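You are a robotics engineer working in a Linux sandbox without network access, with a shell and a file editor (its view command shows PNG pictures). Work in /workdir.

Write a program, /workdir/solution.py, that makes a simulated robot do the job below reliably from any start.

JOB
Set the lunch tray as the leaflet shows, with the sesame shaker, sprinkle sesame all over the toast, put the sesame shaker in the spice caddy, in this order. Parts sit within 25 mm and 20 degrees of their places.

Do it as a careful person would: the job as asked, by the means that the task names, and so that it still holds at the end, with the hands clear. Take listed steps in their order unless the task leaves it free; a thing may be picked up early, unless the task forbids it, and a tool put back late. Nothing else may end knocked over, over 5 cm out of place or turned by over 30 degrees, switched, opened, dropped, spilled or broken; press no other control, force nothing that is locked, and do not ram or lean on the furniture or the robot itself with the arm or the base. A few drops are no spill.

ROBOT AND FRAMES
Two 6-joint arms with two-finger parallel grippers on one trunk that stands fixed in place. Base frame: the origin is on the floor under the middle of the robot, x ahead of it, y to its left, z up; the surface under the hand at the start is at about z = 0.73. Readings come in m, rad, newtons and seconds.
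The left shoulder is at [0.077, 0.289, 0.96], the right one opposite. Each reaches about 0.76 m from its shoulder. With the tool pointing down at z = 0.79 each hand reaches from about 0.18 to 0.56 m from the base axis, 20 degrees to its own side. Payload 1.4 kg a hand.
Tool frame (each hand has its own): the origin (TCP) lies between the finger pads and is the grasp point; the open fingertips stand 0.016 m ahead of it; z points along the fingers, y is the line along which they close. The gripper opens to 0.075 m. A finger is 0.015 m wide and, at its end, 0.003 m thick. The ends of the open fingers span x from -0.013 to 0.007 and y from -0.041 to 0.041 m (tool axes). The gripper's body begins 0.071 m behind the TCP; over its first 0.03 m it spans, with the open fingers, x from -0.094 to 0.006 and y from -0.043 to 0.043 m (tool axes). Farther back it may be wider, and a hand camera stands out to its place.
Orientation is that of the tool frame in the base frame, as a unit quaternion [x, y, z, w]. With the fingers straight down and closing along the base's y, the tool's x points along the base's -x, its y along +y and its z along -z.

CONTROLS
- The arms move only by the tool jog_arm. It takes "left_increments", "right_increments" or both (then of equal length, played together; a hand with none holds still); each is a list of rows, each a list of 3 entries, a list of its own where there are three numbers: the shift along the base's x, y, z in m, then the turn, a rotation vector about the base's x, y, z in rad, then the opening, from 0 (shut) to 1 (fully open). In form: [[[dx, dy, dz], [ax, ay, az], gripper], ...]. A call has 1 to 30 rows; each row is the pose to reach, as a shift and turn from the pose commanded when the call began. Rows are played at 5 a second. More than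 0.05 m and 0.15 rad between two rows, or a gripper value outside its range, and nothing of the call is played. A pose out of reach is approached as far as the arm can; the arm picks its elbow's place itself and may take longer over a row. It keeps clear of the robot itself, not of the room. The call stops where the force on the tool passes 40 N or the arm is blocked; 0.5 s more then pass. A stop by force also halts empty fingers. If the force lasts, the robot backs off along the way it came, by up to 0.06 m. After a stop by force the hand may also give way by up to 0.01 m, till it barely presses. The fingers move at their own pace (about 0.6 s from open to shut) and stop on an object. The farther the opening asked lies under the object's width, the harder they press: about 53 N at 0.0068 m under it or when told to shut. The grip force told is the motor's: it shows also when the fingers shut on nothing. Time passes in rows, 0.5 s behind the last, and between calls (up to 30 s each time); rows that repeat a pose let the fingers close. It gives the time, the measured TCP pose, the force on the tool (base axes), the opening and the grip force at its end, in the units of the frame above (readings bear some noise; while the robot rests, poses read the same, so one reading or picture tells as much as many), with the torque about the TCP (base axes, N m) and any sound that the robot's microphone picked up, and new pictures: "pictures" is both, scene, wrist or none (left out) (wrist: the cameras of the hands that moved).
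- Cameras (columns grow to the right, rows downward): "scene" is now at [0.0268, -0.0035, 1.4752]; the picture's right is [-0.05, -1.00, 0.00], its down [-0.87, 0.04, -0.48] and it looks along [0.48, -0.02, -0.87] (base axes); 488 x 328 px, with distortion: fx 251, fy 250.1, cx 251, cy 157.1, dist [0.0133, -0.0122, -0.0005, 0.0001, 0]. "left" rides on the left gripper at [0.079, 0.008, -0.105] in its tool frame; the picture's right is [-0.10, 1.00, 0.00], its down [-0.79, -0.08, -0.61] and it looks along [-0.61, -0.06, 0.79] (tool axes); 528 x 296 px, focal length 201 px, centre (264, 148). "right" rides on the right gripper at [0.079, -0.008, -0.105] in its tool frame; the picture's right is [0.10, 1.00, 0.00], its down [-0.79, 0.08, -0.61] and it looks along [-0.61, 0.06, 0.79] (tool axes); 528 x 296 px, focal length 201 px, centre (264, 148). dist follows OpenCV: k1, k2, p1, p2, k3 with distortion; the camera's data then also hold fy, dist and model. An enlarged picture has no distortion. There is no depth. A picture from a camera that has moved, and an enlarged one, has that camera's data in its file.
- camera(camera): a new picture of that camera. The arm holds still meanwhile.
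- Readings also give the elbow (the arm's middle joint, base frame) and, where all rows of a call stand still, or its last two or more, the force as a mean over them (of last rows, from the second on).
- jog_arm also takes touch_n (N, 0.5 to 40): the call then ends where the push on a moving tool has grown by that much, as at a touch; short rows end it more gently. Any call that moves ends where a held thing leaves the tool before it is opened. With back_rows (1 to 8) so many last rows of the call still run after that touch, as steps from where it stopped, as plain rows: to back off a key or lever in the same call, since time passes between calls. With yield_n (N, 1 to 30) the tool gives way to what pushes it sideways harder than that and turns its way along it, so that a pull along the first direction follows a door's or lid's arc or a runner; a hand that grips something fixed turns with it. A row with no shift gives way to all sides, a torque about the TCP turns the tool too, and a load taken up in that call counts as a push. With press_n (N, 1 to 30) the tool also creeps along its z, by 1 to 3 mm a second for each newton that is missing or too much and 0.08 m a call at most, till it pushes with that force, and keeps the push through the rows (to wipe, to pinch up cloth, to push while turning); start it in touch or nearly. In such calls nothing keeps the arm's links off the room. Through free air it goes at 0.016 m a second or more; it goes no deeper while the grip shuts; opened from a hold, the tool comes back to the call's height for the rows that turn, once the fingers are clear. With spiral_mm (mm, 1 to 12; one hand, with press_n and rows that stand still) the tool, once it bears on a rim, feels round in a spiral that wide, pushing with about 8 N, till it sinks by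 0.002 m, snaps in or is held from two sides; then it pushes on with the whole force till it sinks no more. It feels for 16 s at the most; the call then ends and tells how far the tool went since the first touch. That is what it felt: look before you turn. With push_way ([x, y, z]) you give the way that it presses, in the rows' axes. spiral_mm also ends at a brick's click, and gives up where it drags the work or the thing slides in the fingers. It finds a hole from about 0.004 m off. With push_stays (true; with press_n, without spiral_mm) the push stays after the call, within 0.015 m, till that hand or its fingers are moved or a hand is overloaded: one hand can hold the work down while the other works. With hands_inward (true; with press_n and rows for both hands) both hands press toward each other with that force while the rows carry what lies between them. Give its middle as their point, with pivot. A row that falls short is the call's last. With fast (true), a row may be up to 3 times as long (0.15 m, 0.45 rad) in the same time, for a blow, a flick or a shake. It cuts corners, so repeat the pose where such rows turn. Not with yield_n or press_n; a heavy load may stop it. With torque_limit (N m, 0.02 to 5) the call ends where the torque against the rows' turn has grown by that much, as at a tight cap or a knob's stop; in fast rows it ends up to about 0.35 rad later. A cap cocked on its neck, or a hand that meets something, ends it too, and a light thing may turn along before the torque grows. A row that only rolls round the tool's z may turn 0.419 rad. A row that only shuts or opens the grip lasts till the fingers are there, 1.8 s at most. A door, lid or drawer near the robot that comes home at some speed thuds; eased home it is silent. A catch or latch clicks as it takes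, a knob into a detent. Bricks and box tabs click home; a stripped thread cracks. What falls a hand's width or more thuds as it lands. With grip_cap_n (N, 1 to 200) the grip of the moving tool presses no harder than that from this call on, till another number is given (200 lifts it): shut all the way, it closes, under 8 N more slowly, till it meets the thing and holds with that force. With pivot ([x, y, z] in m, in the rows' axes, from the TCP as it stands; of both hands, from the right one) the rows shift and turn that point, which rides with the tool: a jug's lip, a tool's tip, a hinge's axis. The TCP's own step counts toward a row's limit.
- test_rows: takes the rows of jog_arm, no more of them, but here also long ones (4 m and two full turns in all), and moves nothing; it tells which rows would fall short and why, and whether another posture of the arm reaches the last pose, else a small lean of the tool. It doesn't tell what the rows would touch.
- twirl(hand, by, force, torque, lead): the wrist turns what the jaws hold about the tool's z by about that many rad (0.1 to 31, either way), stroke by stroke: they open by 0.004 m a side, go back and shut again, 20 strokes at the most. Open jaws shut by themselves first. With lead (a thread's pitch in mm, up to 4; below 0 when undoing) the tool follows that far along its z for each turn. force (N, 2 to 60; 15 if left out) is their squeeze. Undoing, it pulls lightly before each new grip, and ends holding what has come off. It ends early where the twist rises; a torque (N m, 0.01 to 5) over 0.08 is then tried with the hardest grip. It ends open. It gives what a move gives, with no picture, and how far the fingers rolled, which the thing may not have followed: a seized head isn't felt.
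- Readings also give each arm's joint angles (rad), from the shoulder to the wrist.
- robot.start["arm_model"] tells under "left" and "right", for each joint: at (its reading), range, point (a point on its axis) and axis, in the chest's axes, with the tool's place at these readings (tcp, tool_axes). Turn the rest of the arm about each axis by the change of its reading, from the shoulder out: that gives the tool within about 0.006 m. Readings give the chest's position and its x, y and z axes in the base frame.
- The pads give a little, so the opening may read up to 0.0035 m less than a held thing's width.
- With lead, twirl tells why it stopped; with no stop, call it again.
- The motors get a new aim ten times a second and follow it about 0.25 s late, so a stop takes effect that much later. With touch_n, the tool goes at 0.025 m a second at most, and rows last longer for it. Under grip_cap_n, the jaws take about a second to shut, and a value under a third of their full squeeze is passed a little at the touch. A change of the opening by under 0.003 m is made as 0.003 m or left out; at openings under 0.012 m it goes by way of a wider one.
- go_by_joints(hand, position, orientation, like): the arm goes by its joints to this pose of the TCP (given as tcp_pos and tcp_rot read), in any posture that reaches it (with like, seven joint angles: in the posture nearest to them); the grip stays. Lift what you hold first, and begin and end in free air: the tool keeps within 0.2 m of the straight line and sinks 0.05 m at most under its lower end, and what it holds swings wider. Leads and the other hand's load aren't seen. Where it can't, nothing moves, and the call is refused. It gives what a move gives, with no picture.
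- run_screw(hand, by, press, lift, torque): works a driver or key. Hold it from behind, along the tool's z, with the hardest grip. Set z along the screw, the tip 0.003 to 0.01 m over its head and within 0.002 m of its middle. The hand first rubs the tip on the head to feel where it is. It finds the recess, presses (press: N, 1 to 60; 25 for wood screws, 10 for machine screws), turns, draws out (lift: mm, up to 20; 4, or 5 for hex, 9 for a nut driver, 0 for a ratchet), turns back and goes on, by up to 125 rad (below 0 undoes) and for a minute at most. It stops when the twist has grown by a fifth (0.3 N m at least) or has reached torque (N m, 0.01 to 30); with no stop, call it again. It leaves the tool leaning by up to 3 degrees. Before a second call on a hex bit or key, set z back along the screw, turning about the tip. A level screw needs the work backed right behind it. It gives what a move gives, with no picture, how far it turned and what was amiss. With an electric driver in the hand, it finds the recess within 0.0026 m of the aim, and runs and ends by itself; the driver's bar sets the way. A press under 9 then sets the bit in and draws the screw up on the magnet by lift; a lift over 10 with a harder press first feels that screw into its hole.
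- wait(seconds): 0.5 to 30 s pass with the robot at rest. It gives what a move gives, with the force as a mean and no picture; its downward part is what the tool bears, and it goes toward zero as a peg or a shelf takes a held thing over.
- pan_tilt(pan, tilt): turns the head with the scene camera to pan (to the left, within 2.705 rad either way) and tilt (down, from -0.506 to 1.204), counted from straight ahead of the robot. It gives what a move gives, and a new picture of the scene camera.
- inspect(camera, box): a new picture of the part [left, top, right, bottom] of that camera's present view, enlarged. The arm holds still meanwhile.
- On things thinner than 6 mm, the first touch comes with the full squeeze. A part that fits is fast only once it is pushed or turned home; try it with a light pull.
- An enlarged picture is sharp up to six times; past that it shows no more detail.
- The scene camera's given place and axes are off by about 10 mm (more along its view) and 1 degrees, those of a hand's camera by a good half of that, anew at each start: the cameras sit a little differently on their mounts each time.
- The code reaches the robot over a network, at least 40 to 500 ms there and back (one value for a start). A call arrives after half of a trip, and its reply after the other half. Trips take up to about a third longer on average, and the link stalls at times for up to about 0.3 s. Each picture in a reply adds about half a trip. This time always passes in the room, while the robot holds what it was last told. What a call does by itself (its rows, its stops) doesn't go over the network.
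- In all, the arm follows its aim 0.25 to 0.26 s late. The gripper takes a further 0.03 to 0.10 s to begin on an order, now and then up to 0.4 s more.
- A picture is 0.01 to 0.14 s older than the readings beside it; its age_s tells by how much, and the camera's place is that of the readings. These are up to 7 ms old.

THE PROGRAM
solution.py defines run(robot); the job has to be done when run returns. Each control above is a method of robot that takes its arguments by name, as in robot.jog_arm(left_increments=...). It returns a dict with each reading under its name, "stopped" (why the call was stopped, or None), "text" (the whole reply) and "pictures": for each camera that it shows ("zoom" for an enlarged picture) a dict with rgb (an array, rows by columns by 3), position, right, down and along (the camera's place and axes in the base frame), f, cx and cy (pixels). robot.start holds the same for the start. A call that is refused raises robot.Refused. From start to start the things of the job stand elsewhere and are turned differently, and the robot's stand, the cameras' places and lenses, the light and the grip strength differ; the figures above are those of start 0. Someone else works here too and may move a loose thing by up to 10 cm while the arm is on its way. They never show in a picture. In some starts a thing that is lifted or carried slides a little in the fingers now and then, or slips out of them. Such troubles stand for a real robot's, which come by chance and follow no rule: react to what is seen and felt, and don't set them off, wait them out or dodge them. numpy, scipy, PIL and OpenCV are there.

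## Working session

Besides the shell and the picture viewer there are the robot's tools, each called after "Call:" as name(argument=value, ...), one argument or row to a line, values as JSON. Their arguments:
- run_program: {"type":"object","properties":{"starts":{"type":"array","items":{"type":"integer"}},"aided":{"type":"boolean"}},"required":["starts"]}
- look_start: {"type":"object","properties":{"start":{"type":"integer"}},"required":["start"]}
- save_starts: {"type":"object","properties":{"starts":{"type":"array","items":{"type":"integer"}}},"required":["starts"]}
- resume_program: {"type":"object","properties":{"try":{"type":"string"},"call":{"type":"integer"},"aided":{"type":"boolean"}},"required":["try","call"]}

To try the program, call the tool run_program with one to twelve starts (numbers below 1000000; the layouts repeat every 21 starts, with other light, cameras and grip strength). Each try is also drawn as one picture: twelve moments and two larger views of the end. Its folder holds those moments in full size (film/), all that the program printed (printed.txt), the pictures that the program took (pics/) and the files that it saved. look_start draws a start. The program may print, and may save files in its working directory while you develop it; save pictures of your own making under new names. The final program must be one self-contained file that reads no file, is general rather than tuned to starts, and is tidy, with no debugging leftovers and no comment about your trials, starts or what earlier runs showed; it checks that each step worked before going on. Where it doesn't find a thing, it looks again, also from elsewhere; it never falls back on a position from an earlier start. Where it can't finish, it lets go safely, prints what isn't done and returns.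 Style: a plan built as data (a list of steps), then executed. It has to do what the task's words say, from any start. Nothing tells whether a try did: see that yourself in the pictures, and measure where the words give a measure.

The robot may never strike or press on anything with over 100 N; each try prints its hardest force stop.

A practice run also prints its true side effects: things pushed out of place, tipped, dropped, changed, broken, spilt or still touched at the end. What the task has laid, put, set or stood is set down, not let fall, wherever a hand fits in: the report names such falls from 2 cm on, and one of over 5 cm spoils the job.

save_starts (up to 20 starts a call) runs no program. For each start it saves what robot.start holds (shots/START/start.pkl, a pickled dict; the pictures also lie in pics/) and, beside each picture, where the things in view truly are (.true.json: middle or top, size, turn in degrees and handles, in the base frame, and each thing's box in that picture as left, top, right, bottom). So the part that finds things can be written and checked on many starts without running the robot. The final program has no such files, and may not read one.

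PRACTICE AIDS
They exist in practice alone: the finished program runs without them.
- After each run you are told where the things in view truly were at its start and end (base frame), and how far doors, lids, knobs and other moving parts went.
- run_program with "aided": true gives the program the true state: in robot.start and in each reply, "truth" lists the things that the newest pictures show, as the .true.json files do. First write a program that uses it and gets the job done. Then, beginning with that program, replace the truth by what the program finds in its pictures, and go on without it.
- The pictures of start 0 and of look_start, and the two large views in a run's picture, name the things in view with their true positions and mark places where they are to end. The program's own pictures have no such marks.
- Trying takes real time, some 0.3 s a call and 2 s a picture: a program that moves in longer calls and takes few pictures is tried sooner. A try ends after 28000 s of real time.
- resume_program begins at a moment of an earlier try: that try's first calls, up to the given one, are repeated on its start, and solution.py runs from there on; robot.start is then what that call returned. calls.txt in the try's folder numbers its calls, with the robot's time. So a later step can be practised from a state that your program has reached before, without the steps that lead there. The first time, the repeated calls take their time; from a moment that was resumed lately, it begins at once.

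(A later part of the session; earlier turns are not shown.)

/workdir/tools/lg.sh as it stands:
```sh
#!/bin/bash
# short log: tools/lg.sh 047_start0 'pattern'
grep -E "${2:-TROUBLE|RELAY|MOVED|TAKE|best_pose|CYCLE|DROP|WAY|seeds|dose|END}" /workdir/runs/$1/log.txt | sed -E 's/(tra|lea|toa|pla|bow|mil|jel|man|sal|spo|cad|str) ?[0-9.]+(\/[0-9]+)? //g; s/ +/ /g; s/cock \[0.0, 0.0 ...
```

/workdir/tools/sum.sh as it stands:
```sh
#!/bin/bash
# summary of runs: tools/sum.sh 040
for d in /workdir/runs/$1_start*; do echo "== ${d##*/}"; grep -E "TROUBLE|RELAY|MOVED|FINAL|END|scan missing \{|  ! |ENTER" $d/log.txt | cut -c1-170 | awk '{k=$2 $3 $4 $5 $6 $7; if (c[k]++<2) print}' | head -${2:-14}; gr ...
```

Call:
run_program(
  starts=[2,3,7,9,11,14,16,17],
  aided=true,
)

```text
start 2: the program ran to its end; ended at 900 s after 500 calls; force stops 0; side effects: none; picture: runs/048_start2/film.png
truly, at the start (base frame, m): lunch tray middle [0.376, -0.103, 0.738], turned -92.0 degrees; toast plate middle [0.321, 0.273, 0.74], turned -90.0 degrees; goulash bowl middle [0.268, -0.386, 0.758], turned -12.0 degrees; sprout salad dish middle [0.404, -0.391, 0.747], turned -92.0 degrees; small milk pack middle [0.406, -0.497, 0.766], turned -64.0 degrees; mandarin middle [0.375, -0.59, 0.75], turned -21.0 degrees; grape jelly cup middle [0.59, -0.416, 0.747], turned 43.0 degrees; school spoon middle [0.503, -0.443, 0.746], turned -100.0 degrees; drinking straw middle [0.579, -0.337, 0.797], turned -78.0 degrees; sesame shaker middle [0.527, 0.173, 0.773], turned 4.0 degrees; honey toast middle [0.321, 0.273, 0.743]; caddy top [0.538, 0.283, 0.735], turned -99.0 degrees; spoon rest middle [0.504, -0.435, 0.736], turned -100.0 degrees; straw holder middle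 [0.579, -0.337, 0.747], turned -78.0 degrees; spice caddy middle [0.538, 0.283, 0.741], turned -99.0 degrees
truly, at the end (base frame, m): lunch tray middle [0.376, -0.103, 0.738], turned -92.0 degrees; toast plate middle [0.349, -0.031, 0.744], turned -91.0 degrees; goulash bowl middle [0.347, -0.209, 0.762], turned -11.0 degrees; sprout salad dish middle [0.457, -0.13, 0.751], turned -83.0 degrees; small milk pack middle [0.462, -0.241, 0.77], turned -91.0 degrees; mandarin middle [0.473, 0.025, 0.754], turned -21.0 degrees; grape jelly cup middle [0.477, -0.044, 0.751], turned 146.0 degrees; school spoon middle [0.268, -0.188, 0.738], turned -92.0 degrees; sesame shaker middle [0.543, 0.285, 0.778], turned 89.0 degrees; honey toast middle [0.349, -0.032, 0.747]; caddy top [0.538, 0.283, 0.735], turned -99.0 degrees; sesame toast finger middle [0.27, 0.985, 0.752], turned -90.0 degrees
Trouble: the fingers didn't close on the salad

start 3: the program ran to its end; ended at 1245 s after 622 calls; force stops 0; side effects: none; picture: runs/048_start3/film.png
truly, at the start (base frame, m): lunch tray middle [0.423, 0.075, 0.738], turned -5.0 degrees; toast plate middle [0.352, 0.397, 0.74], turned -77.0 degrees; goulash bowl middle [0.309, -0.256, 0.758], turned -57.0 degrees; sprout salad dish middle [0.478, -0.189, 0.747], turned -101.0 degrees; small milk pack middle [0.619, -0.283, 0.766], turned -35.0 degrees; mandarin middle [0.467, -0.295, 0.75], turned 15.0 degrees; grape jelly cup middle [0.491, -0.495, 0.747], turned -176.0 degrees; school spoon middle [0.543, -0.364, 0.746], turned -89.0 degrees; drinking straw middle [0.575, -0.201, 0.797], turned -86.0 degrees; sesame shaker middle [0.528, 0.283, 0.773], turned -30.0 degrees; honey toast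 middle [0.352, 0.396, 0.743]; caddy top [0.586, 0.422, 0.735], turned -84.0 degrees; spoon rest middle [0.543, -0.356, 0.736], turned -89.0 degrees
truly, at the end (base frame, m): lunch tray middle [0.423, 0.075, 0.738], turned -5.0 degrees; toast plate middle [0.495, 0.102, 0.744], turned -70.0 degrees; goulash bowl middle [0.319, 0.108, 0.762], turned -66.0 degrees; sprout salad dish middle [0.391, 0.001, 0.751], turned -102.0 degrees; small milk pack middle [0.282, -0.001, 0.77], turned -5.0 degrees; mandarin middle [0.549, -0.029, 0.754], turned 10.0 degrees; grape jelly cup middle [0.474, -0.027, 0.751], turned -137.0 degrees; school spoon middle [0.34, 0.188, 0.738], turned 176.0 degrees; sesame shaker middle [0.585, 0.421, 0.778], turned 81.0 degrees; honey toast middle [0.497, 0.1, 0.747]; caddy top [0.586, 0.422, 0.735], turned -84.0 degrees
Trouble: the straw slipped out of the fingers
Trouble: the fingers didn't close on the straw

start 7: the program ran to its end; ended at 936 s after 496 calls; force stops 0; side effects: none; picture: runs/048_start7/film.png
truly, at the start (base frame, m): lunch tray middle [0.376, 0.003, 0.738], turned -88.0 degrees; toast plate middle [0.294, 0.336, 0.74], turned -88.0 degrees; goulash bowl middle [0.253, -0.275, 0.758], turned -15.0 degrees; sprout salad dish middle [0.67, -0.306, 0.747], turned -99.0 degrees; small milk pack middle [0.612, -0.432, 0.766], turned 90.0 degrees; mandarin middle [0.327, -0.424, 0.75], turned 113.0 degrees; grape jelly cup middle [0.241, -0.476, 0.747], turned 150.0 degrees; school spoon middle [0.446, -0.392, 0.746], turned -122.0 degrees; drinking straw middle [0.419, -0.258, 0.797], turned -61.0 degrees; sesame shaker middle [0.523, 0.277, 0.773], turned 83.0 degrees; honey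 toast middle [0.294, 0.335, 0.743]; caddy top [0.474, 0.404, 0.735], turned -106.0 degrees; straw holder middle [0.419, -0.258, 0.747], turned -61.0 degrees; spoon rest middle [0.45, -0.385, 0.736], turned -122.0 degrees; spice caddy middle [0.474, 0.404, 0.741], turned -106.0 degrees; school lunch leaflet middle [0.724, 0.024, 0.863], turned -94.0 degrees
truly, at the end (base frame, m): lunch tray middle [0.376, 0.003, 0.738], turned -88.0 degrees; toast plate middle [0.343, 0.075, 0.744], turned -117.0 degrees; goulash bowl middle [0.355, -0.105, 0.762], turned -15.0 degrees; sprout salad dish middle [0.456, -0.02, 0.751], turned -95.0 degrees; small milk pack middle [0.465, -0.13, 0.77], turned 90.0 degrees; mandarin middle [0.47, 0.135, 0.754], turned 114.0 degrees; grape jelly cup middle [0.473, 0.065, 0.751], turned 166.0 degrees; school spoon middle [0.271, -0.087, 0.738], turned -88.0 degrees; sesame shaker middle [0.47, 0.385, 0.778], turned 81.0 degrees; honey toast middle [0.343, 0.074, 0.747]; caddy top [0.476, 0.404, 0.735], turned -106.0 degrees
Trouble: the caddy isn't where it was

start 9: the program ran to its end; ended at 1107 s after 596 calls; force stops 0; side effects: none; picture: runs/048_start9/film.png
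truly, at the start (base frame, m): lunch tray middle [0.355, -0.095, 0.738], turned -91.0 degrees; toast plate middle [0.301, 0.212, 0.74], turned -88.0 degrees; goulash bowl middle [0.268, -0.389, 0.758], turned -90.0 degrees; sprout salad dish middle [0.402, -0.372, 0.747], turned -11.0 degrees; small milk pack middle [0.463, -0.634, 0.766], turned -149.0 degrees; mandarin middle [0.317, -0.506, 0.75], turned -51.0 degrees; grape jelly cup middle [0.357, -0.597, 0.747], turned -10.0 degrees; school spoon middle [0.519, -0.406, 0.746], turned -70.0 degrees; drinking straw middle [0.569, -0.215, 0.797], turned -86.0 degrees; sesame shaker middle [0.54, 0.014, 0.773], turned 71.0 degrees; honey toast middle [0.302, 0.211, 0.743]; caddy top [0.487, 0.194, 0.735], turned -71.0 degrees; spice caddy middle [0.487, 0.194, 0.741], turned -71.0 degrees; spoon rest middle [0.517, -0.398, 0.736], turned -70.0 degrees; straw holder middle [0.569, -0.215, 0.747], turned -86.0 degrees
truly, at the end (base frame, m): lunch tray middle [0.355, -0.095, 0.738], turned -91.0 degrees; toast plate middle [0.324, -0.021, 0.744], turned -49.0 degrees; goulash bowl middle [0.328, -0.199, 0.762], turned -89.0 degrees; sprout salad dish middle [0.439, -0.12, 0.751], turned -14.0 degrees; small milk pack middle [0.442, -0.231, 0.77], turned -91.0 degrees; mandarin middle [0.455, 0.035, 0.754], turned -53.0 degrees; grape jelly cup middle [0.454, -0.034, 0.751], turned -12.0 degrees; school spoon middle [0.249, -0.181, 0.738], turned -91.0 degrees; drinking straw middle [0.442, -0.231, 0.799], turned -76.0 degrees; sesame shaker middle [0.491, 0.188, 0.778], turned 69.0 degrees; honey toast middle [0.322, -0.021, 0.747]; caddy top [0.487, 0.194, 0.735], turned -71.0 degrees
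Trouble: the plate slipped out of the fingers

start 11: the program ran to its end; ended at 1728 s after 991 calls; force stops 0; side effects: none; picture: runs/048_start11/film.png
truly, at the start (base frame, m): lunch tray middle [0.414, 0.049, 0.738], turned 178.0 degrees; toast plate middle [0.345, 0.337, 0.74], turned -91.0 degrees; goulash bowl middle [0.31, -0.241, 0.758], turned -109.0 degrees; sprout salad dish middle [0.462, -0.186, 0.747], turned -165.0 degrees; small milk pack middle [0.736, -0.316, 0.766], turned 174.0 degrees; mandarin middle [0.436, -0.348, 0.75], turned -52.0 degrees; grape jelly cup middle [0.357, -0.489, 0.747], turned -91.0 degrees; school spoon middle [0.588, -0.308, 0.746], turned -97.0 degrees; drinking straw middle [0.567, -0.172, 0.797], turned -89.0 degrees; sesame shaker middle [0.502, 0.29, 0.773], turned 179.0 degrees; honey toast middle [0.345, 0.336, 0.743]; caddy top [0.604, 0.408, 0.735], turned 151.0 degrees
truly, at the end (base frame, m): lunch tray middle [0.414, 0.049, 0.738], turned 178.0 degrees; toast plate middle [0.486, 0.077, 0.744], turned -82.0 degrees; goulash bowl middle [0.307, 0.078, 0.762], turned -112.0 degrees; sprout salad dish middle [0.387, -0.03, 0.751], turned -170.0 degrees; small milk pack middle [0.278, -0.039, 0.77], turned -90.0 degrees; mandarin middle [0.299, -0.427, 0.75], turned -39.0 degrees; grape jelly cup middle [0.474, -0.05, 0.751], turned -94.0 degrees; school spoon middle [0.33, 0.158, 0.738], turned 179.0 degrees; sesame shaker middle [0.602, 0.402, 0.778], turned -103.0 degrees; honey toast middle [0.485, 0.076, 0.747]; caddy top [0.604, 0.408, 0.735], turned 151.0 degrees
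Trouble: the fingers didn't close on the straw
Trouble: the straw isn't where it was
Trouble: the fingers didn't close on the straw
Trouble: the fingers didn't close on the straw
Trouble: the straw isn't where it was
Trouble: the fingers didn't close on the straw
Trouble: the tray isn't where it was
Trouble: the tray isn't where it was
Trouble: the tray isn't where it was
Trouble: the tray isn't where it was
Trouble: the tray isn't where it was
Trouble: the tray isn't where it was
Trouble: the tray isn't where it was
Trouble: the tray isn't where it was
Trouble: the caddy isn't where it was
Not done: set_thing mandarin, tray

start 14: the program ran to its end; ended at 1152 s after 598 calls; force stops 0; side effects: none; picture: runs/048_start14/film.png
truly, at the start (base frame, m): lunch tray middle [0.428, -0.021, 0.738], turned -3.0 degrees; toast plate middle [0.359, 0.262, 0.74], turned -90.0 degrees; goulash bowl middle [0.336, -0.262, 0.758], turned 83.0 degrees; sprout salad dish middle [0.473, -0.235, 0.747], turned 84.0 degrees; small milk pack middle [0.45, -0.401, 0.766], turned -104.0 degrees; mandarin middle [0.321, -0.41, 0.75], turned -110.0 degrees; grape jelly cup middle [0.684, -0.318, 0.747], turned -81.0 degrees; school spoon middle [0.52, -0.459, 0.746], turned -91.0 degrees; drinking straw middle [0.44, -0.324, 0.797], turned -105.0 degrees; sesame shaker middle [0.618, 0.26, 0.773], turned 6.0 degrees; honey toast middle [0.36, 0.261, 0.743]; straw holder middle [0.44, -0.324, 0.747], turned -105.0 degrees; spice caddy middle [0.533, 0.26, 0.741], turned -89.0 degrees; spoon rest middle [0.521, -0.451, 0.736], turned -91.0 degrees
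truly, at the end (base frame, m): lunch tray middle [0.428, -0.021, 0.738], turned -3.0 degrees; toast plate middle [0.502, 0.003, 0.744], turned -94.0 degrees; goulash bowl middle [0.321, 0.007, 0.762], turned 81.0 degrees; sprout salad dish middle [0.403, -0.097, 0.751], turned 79.0 degrees; small milk pack middle [0.289, -0.104, 0.77], turned -93.0 degrees; mandarin middle [0.558, -0.121, 0.754], turned -114.0 degrees; grape jelly cup middle [0.469, -0.219, 0.752], turned -93.0 degrees; school spoon middle [0.343, 0.091, 0.738], turned 178.0 degrees; sesame shaker middle [0.536, 0.254, 0.778], turned 3.0 degrees; honey toast middle [0.503, 0.002, 0.747]; caddy top [0.533, 0.26, 0.735], turned -89.0 degrees
Trouble: the jelly isn't where it was
Trouble: the jelly slipped out of the fingers
Trouble: the jelly isn't where it was
Trouble: the jelly isn't where it was
Trouble: the jelly isn't where it was
Trouble: the jelly isn't where it was
Trouble: the jelly isn't where it was
Trouble: the jelly isn't where it was
Not done: set_thing jelly, tray

start 16: the program ran to its end; ended at 996 s after 539 calls; force stops 0; side effects: none; picture: runs/048_start16/film.png
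truly, at the start (base frame, m): lunch tray middle [0.467, -0.063, 0.738], turned -91.0 degrees; toast plate middle [0.365, 0.304, 0.74], turned -93.0 degrees; goulash bowl middle [0.33, -0.325, 0.758], turned -90.0 degrees; sprout salad dish middle [0.457, -0.323, 0.747], turned -87.0 degrees; small milk pack middle [0.464, -0.48, 0.766], turned -117.0 degrees; mandarin middle [0.334, -0.458, 0.75], turned -141.0 degrees; grape jelly cup middle [0.288, -0.57, 0.747], turned -128.0 degrees; school spoon middle [0.578, -0.461, 0.746], turned -76.0 degrees; drinking straw middle [0.552, -0.312, 0.797], turned -96.0 degrees; sesame shaker middle [0.661, 0.181, 0.773], turned 127.0 degrees; honey toast middle [0.365, 0.303, 0.743]; caddy top [0.611, 0.338, 0.735], turned -94.0 degrees; spoon rest middle [0.576, -0.454, 0.736], turned -76.0 degrees
truly, at the end (base frame, m): lunch tray middle [0.468, -0.063, 0.738], turned -91.0 degrees; toast plate middle [0.365, 0.304, 0.74], turned -93.0 degrees; goulash bowl middle [0.44, -0.168, 0.762], turned -90.0 degrees; sprout salad dish middle [0.546, -0.095, 0.751], turned -86.0 degrees; small milk pack middle [0.551, -0.199, 0.77], turned -91.0 degrees; mandarin middle [0.565, 0.066, 0.754], turned -128.0 degrees; grape jelly cup middle [0.568, -0.009, 0.751], turned -87.0 degrees; school spoon middle [0.36, -0.147, 0.738], turned -92.0 degrees; drinking straw middle [0.551, -0.198, 0.799], turned -76.0 degrees; sesame shaker middle [0.661, 0.181, 0.773], turned 127.0 degrees; honey toast middle [0.365, 0.303, 0.743]; caddy top [0.611, 0.338, 0.735], turned -94.0 degrees
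Trouble: the left arm was stopped: out of reach
Trouble: the left arm was stopped: out of reach
Trouble: the left arm was stopped: out of reach
Trouble: the left arm was stopped: out of reach
Trouble: the left arm was stopped: out of reach
Trouble: the left arm was stopped: out of reach
Trouble: the left arm was stopped: out of reach
Trouble: the left arm was stopped: out of reach
Trouble: the left arm was stopped: out of reach
Trouble: the left arm was stopped: out of reach
Trouble: the left arm was stopped: out of reach
Trouble: the left arm was stopped: out of reach
Trouble: the left arm was stopped: out of reach
Trouble: the left arm was stopped: out of reach
Trouble: the left arm was stopped: out of reach
Trouble: the left arm was stopped: out of reach
Trouble: the left arm was stopped: out of reach
Trouble: the left arm was stopped: out of reach
Trouble: the left arm was stopped: out of reach
Trouble: the left arm was stopped: out of reach
Trouble: the left arm was stopped: out of reach
Trouble: the left arm was stopped: out of reach
Trouble: the left arm was stopped: out of reach
Trouble: the left arm was stopped: out of reach
Not done: set_thing plate, tray
Not done: sprinkle shaker, toast
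Not done: set_thing shaker, caddy

start 17: the program ran to its end; ended at 832 s after 446 calls; force stops 0; side effects: none; picture: runs/048_start17/film.png
truly, at the start (base frame, m): lunch tray middle [0.437, -0.002, 0.738], turned -93.0 degrees; toast plate middle [0.42, 0.296, 0.74], turned -90.0 degrees; goulash bowl middle [0.386, -0.301, 0.758], turned -177.0 degrees; sprout salad dish middle [0.509, -0.263, 0.747], turned -94.0 degrees; small milk pack middle [0.41, -0.562, 0.766], turned 18.0 degrees; mandarin middle [0.356, -0.448, 0.75], turned -136.0 degrees; grape jelly cup middle [0.5, -0.512, 0.747], turned -5.0 degrees; school spoon middle [0.666, -0.389, 0.746], turned -91.0 degrees; drinking straw middle [0.626, -0.183, 0.797], turned -95.0 degrees; sesame shaker middle [0.629, 0.167, 0.773], turned -13.0 degrees; honey toast middle [0.421, 0.295, 0.743]; caddy top [0.625, 0.33, 0.735], turned 105.0 degrees; straw holder middle [0.626, -0.183, 0.747], turned -95.0 degrees; spoon rest middle [0.666, -0.381, 0.736], turned -91.0 degrees; spice caddy middle [0.625, 0.33, 0.741], turned 105.0 degrees
truly, at the end (base frame, m): lunch tray middle [0.437, -0.002, 0.738], turned -93.0 degrees; toast plate middle [0.41, 0.071, 0.744], turned -63.0 degrees; goulash bowl middle [0.406, -0.107, 0.762], turned 178.0 degrees; sprout salad dish middle [0.522, -0.024, 0.751], turned -93.0 degrees; small milk pack middle [0.519, -0.14, 0.77], turned -3.0 degrees; mandarin middle [0.541, 0.125, 0.754], turned -139.0 degrees; grape jelly cup middle [0.539, 0.055, 0.751], turned -37.0 degrees; school spoon middle [0.329, -0.08, 0.738], turned -93.0 degrees; sesame shaker middle [0.627, 0.328, 0.778], turned 9.0 degrees; honey toast middle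 [0.41, 0.071, 0.747]; caddy top [0.625, 0.33, 0.735], turned 105.0 degrees
```

```bash
cd /workdir; grep -n 'other != "leaflet"' -B1 -A1 src/g_world.py; head -30 runs/048_start16/log.txt | cut -c1-260; tools/sum.sh 048 0 2>/dev/null | grep -v "^==" | cut -c1-120
```

```text
93-            view.blocked = np.max([blocked, *[cover for other, cover in covers.items()
94:                                              if other != "leaflet" or name not in FALLS]], 0)
95-            pose = self.find(view, name) if name in names else None
[10] scan missing  tra0.85 lea1.00 pla0.92 toa0.83 bow0.74 mil0.92 jel0.93 man0.97 sal0.98 spo1.00 str0.85 sha0.71 cad0.87
[10] scan missing  tra0.95 lea1.00 pla0.99 toa0.79 bow0.75 mil0.97 jel0.94 man0.97 sal0.96 spo1.00 str0.84 sha0.70 cad0.85
[12]   ! jog_arm None left hand out of reach, approached as far as the arm can: row 18 (row 18: joint 4 at its end (1 is at the shoulder); short by 0.017 m and 0.0 rad)
[12] TROUBLE the left arm was stopped: out of reach
[20] scan missing  tra0.96 lea1.00 pla0.99 toa0.79 bow0.75 mil0.97 jel0.94 man0.97 sal0.96 spo1.00 str0.84 sha0.70 cad0.85
[22]   ! jog_arm None left hand out of reach, approached as far as the arm can: row 18 (row 18: joint 4 at its end (1 is at the shoulder); short by 0.009 m and 0.0 rad)
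[22] TROUBLE the left arm was stopped: out of reach
[30] scan missing  tra0.95 lea1.00 pla0.99 toa0.79 bow0.75 mil0.97 jel0.94 man0.97 sal0.96 spo1.00 str0.84 sha0.70 cad0.86
[32]   ! jog_arm None left hand out of reach, approached as far as the arm can: row 18 (row 18: joint 4 at its end (1 is at the shoulder); short by 0.009 m and 0.0 rad)
[32] TROUBLE the left arm was stopped: out of reach
[40] scan missing  tra0.95 lea1.00 pla0.99 toa0.79 bow0.75 mil0.97 jel0.94 man0.97 sal0.96 spo1.00 str0.84 sha0.69 cad0.86
[42]   ! jog_arm None left hand out of reach, approached as far as the arm can: row 18 (row 18: joint 4 at its end (1 is at the shoulder); short by 0.017 m and 0.0 rad)
[42] TROUBLE the left arm was stopped: out of reach
[50] scan missing  tra0.96 lea1.00 pla0.99 toa0.79 bow0.75 mil0.97 jel0.94 man0.97 sal0.96 spo1.00 str0.84 sha0.70 cad0.86
[52]   ! jog_arm None left hand out of reach, approached as far as the arm can: row 18 (row 18: joint 4 at its end (1 is at the shoulder); short by 0.016 m and 0.0 rad)
[52] TROUBLE the left arm was stopped: out of reach
[60] scan missing  tra0.96 lea1.00 pla0.99 toa0.79 bow0.75 mil0.97 jel0.94 man0.97 sal0.96 spo1.00 str0.84 sha0.69 cad0.86
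[62]   ! jog_arm None left hand out of reach, approached as far as the arm can: row 18 (row 18: joint 4 at its end (1 is at the shoulder); short by 0.017 m and 0.0 rad)
[62] TROUBLE the left arm was stopped: out of reach
[70] scan missing  tra0.95 lea1.00 pla0.99 toa0.79 bow0.75 mil0.97 jel0.94 man0.97 sal0.96 spo1.00 str0.84 sha0.71 cad0.86
[72]   ! jog_arm None left hand out of reach, approached as far as the arm can: row 18 (row 18: joint 4 at its end (1 is at the shoulder); short by 0.017 m and 0.0 rad)
[72] TROUBLE the left arm was stopped: out of reach
[80] scan missing  tra0.96 lea1.00 pla0.99 toa0.79 bow0.75 mil0.97 jel0.94 man0.97 sal0.96 spo1.00 str0.84 sha0.70 cad0.86
[82]   ! jog_arm None left hand out of reach, approached as far as the arm can: row 18 (row 18: joint 4 at its end (1 is at the shoulder); short by 0.009 m and 0.0 rad)
[82] TROUBLE the left arm was stopped: out of reach
[90] scan missing  tra0.96 lea1.00 pla0.99 toa0.79 bow0.75 mil0.97 jel0.94 man0.97 sal0.96 spo1.00 str0.84 sha0.70 cad0.86
[93] mount [-6.9 -0.8  8.5 -2.7 -0.3  5.6]
[94] look r None d [ -1 -21   4   7  84 -42] tra 0.87/45 bow 0.73/30 mil 0.95/22 sal 0.98/46 spo 1.00/43 cad 0.92/24 | 
[96] look r None d [ 1 -1 -2 -6  3  1] tra 0.91/46 pla 0.55/20 sha 1.00/16 cad 0.89/18 | 
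[98] look r None d [ 0 -1  0  3 -2  2] tra 0.98/49 bow 0.87/46 mil 0.82/50 man 0.91/11 sal 0.89/28 | 
[953] seeds [48 51 29 21 18 31 31 27 53] n 557 on 445 
doses 3 [950]   dose spots [2] tips [133.] way [240.  30.] mouth [92.]
[574] seeds [39 26 80 19 14 23 53 54 23] n 586 on 438 
doses 6 [570]   dose spots [2 3 4 7 8] tips [135.3 136.5 137.  137.  137. ] way [80. 40.
doses 0 
[419] seeds [58 17 17 22 31 45 31 32 28] n 523 on 408 
doses 3 [416]   dose spots [3] tips [133.] way [70. 30.] mouth [75.]
[477] seeds [45 49 26 33 13 14 67 73 15] n 694 on 517 
doses 3 [473]   dose spots [3 4 8] tips [132.6 132.6 132.6] way [50. 10.] mouth [98. 85.
[598] seeds [91 18 57 46 25 51 36 43 32] n 661 on 563 
doses 3 [594]   dose spots [2] tips [132.9] way [240.  40.] mouth [86.]
[387] seeds [33 31 28 36 28 16 45 37 29] n 525 on 405 
doses 3 [384]   dose spots [3] tips [133.] way [70. 20.] mouth [77.]
[569] seeds [50 16 20 15 15 14 59 38 18] n 455 on 342 
doses 5 [566]   dose spots [1 2 4 5 6] tips [128.8 130.  131.2 132.4 133.6] way [70. 50.
```

```bash
cd /workdir; tools/lg.sh 048_start11 'TROUBLE|TAKE|MOVED|RELAY|ENTER' 150 | head -70
```

```text
[19] TAKE plate left tilt 17 at [-33. 87.7 23.8] cost 0.5 cpu 5
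[27] MOVED toast plate [345. 337. 740.] -> [351. 338. 740.] tilt 0 yaw -91.0 -87.0
[65] TAKE bowl right tilt 11 at [ 38.2 -39.6 59.9] cost 0.2 cpu 8
[100] TAKE salad right tilt 17 at [-38.3 -21. 38.8] cost 0.3 cpu 10
[130] TAKE milk right tilt 52 at [ 0. 2.2 50.4] cost 2.5 cpu 12
[164] TAKE straw right tilt 24 at [ -2.5 0.7 111.2] cost 1.1 cpu 14
[253] TROUBLE the fingers didn't close on the straw
[261] TAKE straw right tilt 24 at [ -2.2 -1.3 111.2] cost 1.1 cpu 16
[264] TROUBLE the straw isn't where it was
[272] TAKE straw right tilt 24 at [ -2.5 0.7 111.2] cost 1.1 cpu 18
[362] TROUBLE the fingers didn't close on the straw
[370] TAKE straw right tilt 24 at [ -2.5 0. 111.2] cost 1.1 cpu 20
[458] TROUBLE the fingers didn't close on the straw
[466] TAKE straw right tilt 24 at [ -1.8 -1.8 111.2] cost 1.1 cpu 22
[469] TROUBLE the straw isn't where it was
[477] TAKE straw right tilt 24 at [ -2.5 0.7 111.2] cost 1.1 cpu 24
[568] TROUBLE the fingers didn't close on the straw
[576] TAKE straw right tilt 24 at [ -2.5 -0.7 111.2] cost 1.1 cpu 26
[645] ENTER 0.0024
[656] TAKE mandarin right tilt 33 at [-3.1 -1.8 24.6] cost 0.7 cpu 28
[676] TROUBLE the tray isn't where it was
[687] TROUBLE the tray isn't where it was
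[698] TROUBLE the tray isn't where it was
[709] TROUBLE the tray isn't where it was
[720] TROUBLE the tray isn't where it was
[733] TROUBLE the tray isn't where it was
[744] TROUBLE the tray isn't where it was
[755] TROUBLE the tray isn't where it was
[781] TAKE jelly right tilt 0 at [-0.5 0.9 35. ] cost 0.3 cpu 45
[809] TAKE spoon right tilt 41 at [-48.7 -1.4 15.9] cost 6.1 cpu 48
[847] TAKE spoon right tilt 18 at [-55.7 3.1 16.5] cost 5.0 cpu 50
[887] TAKE shaker left tilt 56 at [-2.1 0.6 52.3] cost 5.4 cpu 53
[962] TROUBLE the caddy isn't where it was
```

```bash
cd /workdir; grep -E "^\[(16[4-9]|17[0-9]|25[0-9]|26[0-9]|27[0-9]|57[6-9]|58[0-9]|59[0-9]|67[0-9])\]" runs/048_start11/log.txt | cut -c1-230 | head -40; ls runs/048_start11 | grep -E "^v(16|17|26|57|58|67|96)"
```

```text
[164] scan missing  tra0.90 lea1.00 pla0.86 toa0.71 bow0.77 mil0.99 jel0.91 man0.95 sal0.92 spo1.00 str0.58 sha0.64 cad0.79
[164] TAKE straw right tilt 24 at [ -2.5   0.7 111.2] cock [0.0, 0.0, 0.0] cost 1.1 cpu 14
[167] look r straw d [0 1 0 0 0 3] tra 1.00/48 pla 1.00/19 spo 0.86/50 str 0.46/39 | straw pos [ 538.6 -177.   735. ] tilt 0.0 TRUE [0.567, -0.172, 0.797] z0 0.735 tilt 0 yaw -89.0
[169] look r straw d [0 0 0 0 1 2] tra 0.98/41 pla 1.00/19 spo 0.84/50 str 0.44/41 | straw pos [ 538.6 -177.   735. ] tilt 0.0 TRUE [0.567, -0.172, 0.797] z0 0.735 tilt 0 yaw -89.0
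[253]   fingers 0.026 width 0.0256 grip 0.1 F [-2.1 -0.5  0.4]
[253] TROUBLE the fingers didn't close on the straw
[261] scan missing  tra0.91 lea1.00 pla0.86 toa0.72 bow0.78 mil1.02 jel0.91 man0.95 sal0.92 spo1.00 str0.58 sha0.64 cad0.79
[261] TAKE straw right tilt 24 at [ -2.2  -1.3 111.2] cock [0.0, 0.0, 0.0] cost 1.1 cpu 16
[264] TROUBLE the straw isn't where it was
[264] look r straw d [0 0 0 0 0 0] tra 0.58/31 pla 0.95/37 sal 0.65/20 spo 0.63/19 str 0.00/40 sha 1.00/16 cad 0.52/21 | straw pos [ 538.7 -177.1  735. ] tilt 0.0 TRUE [0.567, -0.172, 0.797] z0 0.735 tilt 0 yaw -89.0
[272] scan missing  tra0.92 lea1.00 pla0.86 toa0.71 bow0.77 mil1.02 jel0.91 man0.95 sal0.92 spo1.00 str0.58 sha0.64 cad0.79
[272] TAKE straw right tilt 24 at [ -2.5   0.7 111.2] cock [0.0, 0.0, 0.0] cost 1.1 cpu 18
[275] look r straw d [0 0 0 0 0 2] tra 1.00/50 pla 1.00/19 spo 0.76/50 str 0.47/40 | straw pos [ 538.7 -177.1  735. ] tilt 0.0 TRUE [0.567, -0.172, 0.797] z0 0.735 tilt 0 yaw -89.0
[277] look r straw d [0 0 0 1 0 2] tra 1.00/48 pla 1.00/19 spo 0.82/50 str 0.46/41 | straw pos [ 538.7 -177.1  735. ] tilt 0.0 TRUE [0.567, -0.172, 0.797] z0 0.735 tilt 0 yaw -89.0
[576] scan missing  tra0.91 lea1.00 pla0.86 toa0.72 bow0.77 mil1.02 jel0.91 man0.95 sal0.93 spo1.00 str0.58 sha0.63 cad0.79
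[576] TAKE straw right tilt 24 at [ -2.5  -0.7 111.2] cock [0.0, 0.0, 0.0] cost 1.1 cpu 26
[579] look r straw d [0 0 0 0 1 3] tra 0.41/46 pla 1.00/47 spo 0.80/30 str 0.77/39 cad 0.43/21 | straw pos [ 567.9 -186.7  735.1] tilt 0.0 TRUE [0.567, -0.172, 0.797] z0 0.735 tilt 0 yaw -89.0
[581] look r straw d [0 1 0 0 1 4] tra 0.73/45 pla 1.00/46 spo 0.69/29 str 0.78/40 cad 0.40/20 | straw pos [ 569.2 -187.7  735.1] tilt 0.0 TRUE [0.567, -0.172, 0.797] z0 0.735 tilt 0 yaw -89.0
[595]   fingers 0.006 width 0.0058 grip 0.5 F [1.7 0.2 1.3]
[671]   travel heights [12. 28.] cost 0.23
[672] look r tray d [ 0 -1  0 -1 -1 -1] tra 0.18/28 pla 0.90/40 sal 0.27/26 sha 0.81/16 cad 0.78/18 man 0.77/31 | mandarin pos [545.8 -69.6 756.2] tilt 5.2 TRUE [0.541, -0.057, 0.78] z0 0.758 tilt 5 yaw -40.0
[676] TROUBLE the tray isn't where it was
[676] look r tray d [0 0 0 0 0 0] tra 0.12/26 pla 0.85/41 sal 0.24/17 sha 0.81/16 cad 0.83/18 | mandarin pos [546.9 -67.4 758.1] tilt 0.2 TRUE [0.54, -0.055, 0.781] z0 0.757 tilt 10 yaw -40.0
[678]   travel heights [28.1 12. ] cost 0.25
v164.jpg
v167.jpg
v169.jpg
v261.jpg
v264.jpg
v576.jpg
v579.jpg
v581.jpg
v672.jpg
v676.jpg
v962.jpg
```

```bash
cd /workdir/runs/048_start11; python3 - <<'E'
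import cv2,numpy as np
a=cv2.imread('v164.jpg'); a=a[0:330,420:948]
ims=[cv2.resize(a[:296],(528,296))]+[cv2.imread(f'v{n}.jpg') for n in (169,264,581,676,962)]
cv2.imwrite('/tmp/a.png',np.vstack([np.hstack(ims[:3]),np.hstack(ims[3:])]))
E
```

```text
(no output)
```

View /tmp/a.png

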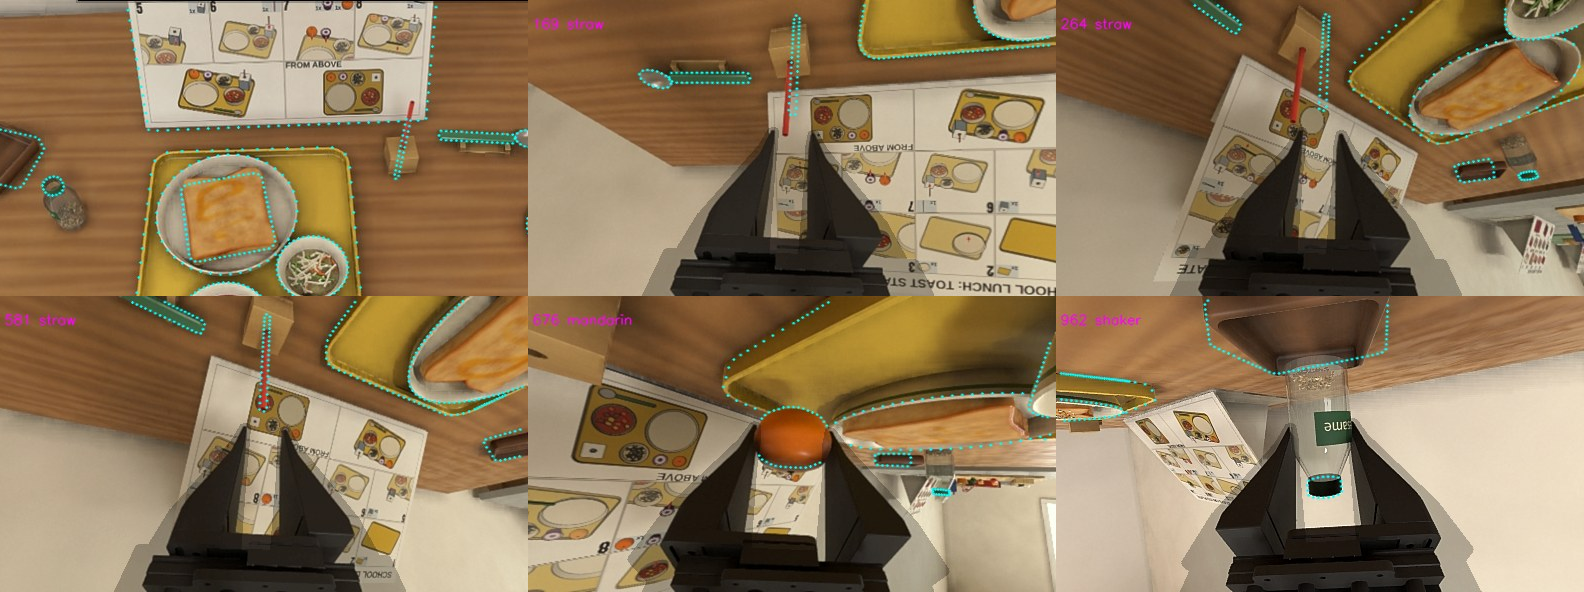

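```bash
cd /workdir; tools/lg.sh 048_start14 'jelly' 220 | head -24; ls runs/048_start14 | grep -E "^v" | tr '\n' ' ' | cut -c200-700
```

```text
[256] TAKE jelly right tilt 41 at [-2.6 0.7 33.6] cost 1.3 cpu 19
[259] look r jelly d [ 0 0 0 0 -1 0] | jelly pos [ 676.3 -336.7 730. ] tilt 0.0 TRUE [0.684, -0.318, 0.747] z0 0.73 tilt 0 yaw -81.0
[260] MOVED grape jelly cup [ 684. -318. 747.] -> [ 648. -279. 747.] tilt 0 yaw -81.0 -81.0
[261] TROUBLE the jelly isn't where it was
[261] look r jelly d [0 0 0 0 0 0] | jelly pos [ 676.3 -336.7 730. ] tilt 0.0 TRUE [0.648, -0.279, 0.747] z0 0.73 tilt 0 yaw -81.0
[269] TAKE jelly right tilt 41 at [-2.4 -1.4 33.6] cost 1.4 cpu 20
[272] look r jelly d [ 0 0 0 3 -1 -4] sha 0.75/16 | jelly pos [ 642.5 -296.1 730. ] tilt 0.0 TRUE [0.648, -0.279, 0.747] z0 0.73 tilt 0 yaw -81.0
[274] look r jelly d [ 1 0 0 3 -1 -3] sha 0.81/16 | jelly pos [ 643.2 -296.3 730.2] tilt 0.0 TRUE [0.648, -0.279, 0.747] z0 0.73 tilt 0 yaw -81.0
[283] look r None d [ 0 0 0 -1 -1 0] sha 0.75/16 | jelly pos [ 643.7 -297.8 741.8] tilt 0.1 TRUE [0.647, -0.278, 0.758] z0 0.741 tilt 0 yaw -80.0
[285] TROUBLE the jelly slipped out of the fingers
[293] TAKE jelly right tilt 24 at [-1.1 1.8 34.3] cost 0.5 cpu 22
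[295] TROUBLE the jelly isn't where it was
[295] look r jelly d [0 0 0 0 0 0] | jelly pos [ 450.1 -253. 730. ] tilt 0.0 TRUE [0.475, -0.236, 0.752] z0 0.717 tilt 76 yaw -118.0
[302] TAKE jelly right tilt 24 at [-1.1 1.8 34.3] cost 0.6 cpu 23
[304] TROUBLE the jelly isn't where it was
[304] look r jelly d [0 0 0 0 0 0] | jelly pos [ 452.6 -251.4 730. ] tilt 0.0 TRUE [0.475, -0.236, 0.752] z0 0.717 tilt 76 yaw -118.0
[311] TAKE jelly right tilt 24 at [-1.1 1.8 34.3] cost 0.5 cpu 25
[313] TROUBLE the jelly isn't where it was
[313] look r jelly d [0 0 0 0 0 0] | jelly pos [ 453. -251. 730.] tilt 0.0 TRUE [0.475, -0.236, 0.752] z0 0.717 tilt 76 yaw -118.0
[320] TAKE jelly right tilt 24 at [-1.1 1.8 34.3] cost 0.5 cpu 26
[322] TROUBLE the jelly isn't where it was
[322] look r jelly d [0 0 0 0 0 0] | jelly pos [ 450.9 -252.1 730. ] tilt 0.0 TRUE [0.475, -0.236, 0.752] z0 0.717 tilt 76 yaw -118.0
[329] TAKE jelly right tilt 24 at [-1.1 1.8 34.3] cost 0.5 cpu 28
[331] TROUBLE the jelly isn't where it was
114.jpg v117.jpg v120.jpg v123.jpg v137.jpg v139.jpg v141.jpg v149.jpg v153.jpg v157.jpg v171.jpg v174.jpg v176.jpg v186.jpg v189.jpg v191.jpg v195.jpg v218.jpg v220.jpg v223.jpg v232.jpg v235.jpg v239.jpg v243.jpg v256.jpg v259.jpg v261.jpg v269.jpg v272.jpg v274.jpg v283.jpg v293.jpg v295.jpg v302.jpg v304.jpg v311.jpg v313.jpg v320.jpg v322.jpg v329.jpg v331.jpg v338.jpg v340.jpg v347.jpg v350.jpg v353.jpg v362.jpg v364.jpg v368.jpg v370.jpg v373.jpg v377.jpg v380.jpg v394.jpg v396.jpg v400.jp
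```

```bash
cd /workdir/runs/048_start14; python3 - <<'E'
import cv2,numpy as np
a=cv2.imread('v293.jpg'); a=a[100:396,600:1128]
ims=[a]+[cv2.imread(f'v{n}.jpg') for n in (283,295)]
cv2.imwrite('/tmp/a.png',np.hstack(ims))
E
sed -n '280,290p' calls.txt | cut -c1-200; cd /workdir; for s in 3 9 7 2; do echo == $s; tools/lg.sh 048_start$s 'TROUBLE|MOVED|ENTER' 150; done
```

```text
280 484.7 s jog_arm
281 486.5 s jog_arm
282 488.0 s jog_arm
283 488.1 s camera
284 489.6 s jog_arm
285 493.2 s jog_arm
286 497.4 s jog_arm
287 502.0 s jog_arm
288 502.1 s inspect
289 502.2 s inspect
290 502.4 s inspect
== 3
[26] MOVED toast plate [352. 397. 740.] -> [360. 401. 741.] tilt 1 yaw -77.0 -72.0
[197] TROUBLE the straw slipped out of the fingers
[295] TROUBLE the fingers didn't close on the straw
[364] ENTER 0.0018
== 9
[27] MOVED toast plate [301. 212. 740.] -> [307. 210. 740.] tilt 0 yaw -88.0 -91.0
[40] TROUBLE the plate slipped out of the fingers
[260] ENTER 0.0018
== 7
[207] ENTER 0.0006
[436] TROUBLE the caddy isn't where it was
== 2
[30] MOVED toast plate [321. 273. 740.] -> [327. 272. 740.] tilt 0 yaw -90.0 -93.0
[98] MOVED sprout salad dish [ 404. -391. 747.] -> [ 415. -388. 761.] tilt 29 yaw -92.0 -87.0
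[101] MOVED sprout salad dish [ 411. -387. 762.] -> [ 410. -383. 747.] tilt 0 yaw -92.0 -87.0
[102] TROUBLE the fingers didn't close on the salad
[103] MOVED sprout salad dish [ 414. -383. 747.] -> [ 419. -383. 747.] tilt 0 yaw -86.0 -86.0
[269] ENTER 0.0006
```

View /tmp/a.png

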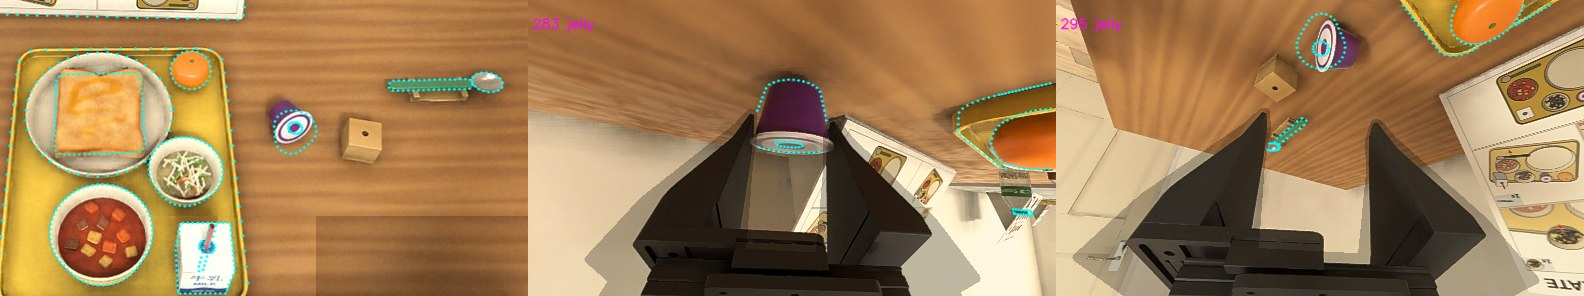

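```bash
cd /workdir; grep -E "^\[(16[0-9]|17[0-9]|18[0-9]|19[0-9]|20[0-9]|21[0-9]|29[0-9]|30[0-9]|31[0-9])\]" runs/048_start3/log.txt | sed -E 's/(tra|lea|toa|pla|bow|mil|jel|man|sal|spo|cad|sha) ?[0-9.]+(\/[0-9]+)? //g' | cut -c1-200 | head -40; echo; grep -E "^\[(9[0-9]|10[0-3])\]" runs/048_start2/log.txt | cut -c1-220
```

```text
[163] scan missing  str0.86 cad0.86
[163] TAKE straw right tilt 24 at [ -2.5  -0.7 111.2] cock [0.0, 0.0, 0.0] cost 1.1 cpu 14
[166] look r straw d [ 0  1  1  4 -1  0] str 0.75/40 | straw pos [ 587.9 -214.7  735. ] tilt 0.0 TRUE [0.575, -0.201, 0.797] z0 0.735 tilt 0 yaw -86.0
[167]   reach err [-0.4  2.4  0.7 10.3  0.2  3. ] F [-4.3 -0.4 -0.4]
[168] look r straw d [0 0 0 1 1 1] str 0.75/40 | straw pos [ 588.5 -215.3  735. ] tilt 0.0 TRUE [0.575, -0.201, 0.797] z0 0.735 tilt 0 yaw -86.0
[187]   fingers 0.006 width 0.0057 grip 0.7 F [ 1.5  0.3 -0.5]
[190] look r None d [-1  0  0  0  2  1] str 0.95/41 | straw pos [ 579.4 -218.9  777.1] tilt 4.1 TRUE [0.575, -0.202, 0.798] z0 0.735 tilt 0 yaw -90.0
[192] look r None d [ 0  0  0  0  0 -1] str 0.91/46 | straw pos [ 580.4 -217.6  775.4] tilt 4.6 TRUE [0.575, -0.202, 0.798] z0 0.735 tilt 0 yaw -90.0
[194] look r None d [ 0  0  0  1 -1 -1] str 0.83/46 | straw pos [ 589.2 -214.9  779. ] tilt 0.5 TRUE [0.575, -0.202, 0.798] z0 0.735 tilt 0 yaw -90.0
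[196]   travel heights [49. 88.] cost 0.51
[197] look r milk d [ 1  1  1  4 -5  1] str 0.07/45 | straw pos [295.6 -13.2 817.9] tilt 0.2 TRUE [0.575, -0.202, 0.798] z0 0.735 tilt 0 yaw -90.0
[197] TROUBLE the straw slipped out of the fingers
[205] sticks_out False
[205] scan missing  str0.85 cad0.86
[205] TAKE straw right tilt 24 at [ -2.5  -0.7 111.2] cock [0.0, 0.0, 0.0] cost 1.1 cpu 16
[208] look r straw d [0 1 0 3 0 0] str 0.76/38 | straw pos [ 590. -215.  730.] tilt 0.0 TRUE [0.575, -0.202, 0.798] z0 0.735 tilt 0 yaw -90.0
[209]   reach err [ 0.2  1.7  2.3 10.1  0.4  2.3] F [-5.7 -1.3 -0.5]
[210] look r straw d [0 0 0 2 0 0] str 0.80/40 | straw pos [ 593.7 -213.8  730. ] tilt 0.0 TRUE [0.575, -0.202, 0.798] z0 0.735 tilt 0 yaw -90.0
[295]   fingers 0.026 width 0.0263 grip 0.0 F [ 1.2 -0.1 -0.3]
[295] TROUBLE the fingers didn't close on the straw
[303] sticks_out False
[303] scan missing  str0.88 cad0.86
[303] TAKE straw right tilt 24 at [ -2.5   0.  111.2] cock [0.0, 0.0, 0.0] cost 1.0 cpu 18
[306] look r straw d [ 0  0  0  3  2 -1] str 0.74/38 | straw pos [ 586.9 -215.2  730. ] tilt 0.0 TRUE [0.573, -0.201, 0.798] z0 0.735 tilt 3 yaw -90.0
[308] look r straw d [ 0  0  0  1  0 -1] str 0.75/40 | straw pos [ 587.1 -214.9  730. ] tilt 0.1 TRUE [0.573, -0.201, 0.798] z0 0.735 tilt 3 yaw -90.0
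[318]   fingers 0.007 width 0.0060 grip 0.4 F [ 2.6  0.4 -0.4]

[91] scan missing  tra0.87 lea1.00 pla0.97 toa0.77 bow0.76 mil0.94 jel0.90 man0.95 sal0.97 spo1.00 str0.84 sha0.72 cad0.82
[91] TAKE salad right tilt 17 at [-43.7  -1.   38.8] cock [0.0, 0.0, 0.0] cost 0.3 cpu 10
[94] look r salad d [ 1 -2  1  0 -5 -7] tra 0.45/22 bow 0.57/7 jel 0.80/41 sal 1.00/45 spo 0.74/27 str 0.76/37 | salad pos [ 423.5 -386.3  730. ] tilt 0.0 TRUE [0.404, -0.391, 0.747] z0 0.73 tilt 0 yaw -92.0
[96] look r salad d [0 1 0 1 1 2] tra 0.44/18 jel 0.73/41 sal 0.81/59 spo 1.00/39 str 0.62/47 | salad pos [ 423.9 -386.6  729.9] tilt 0.0 TRUE [0.404, -0.391, 0.747] z0 0.73 tilt 0 yaw -92.0
[98]   MOVED sprout salad dish [ 404. -391.  747.] -> [ 415. -388.  761.] tilt 29 yaw -92.0 -87.0
[100]   reach err [ 2.2 -1.9  0.6 -6.5 -7.5 -2.4] F [ 1.3 -0.2 -1.3]
[101]   MOVED sprout salad dish [ 411. -387.  762.] -> [ 410. -383.  747.] tilt 0 yaw -92.0 -87.0
[101]   fingers 0.000 width 0.0000 grip 37.0 F [ 0.6  0.1 -1.1]
[102]   fingers 0.016 width 0.0160 grip 0.0 F [ 0.   0.5 -0.1]
[102] TROUBLE the fingers didn't close on the salad
[103]   MOVED sprout salad dish [ 414. -383.  747.] -> [ 419. -383.  747.] tilt 0 yaw -86.0 -86.0
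```

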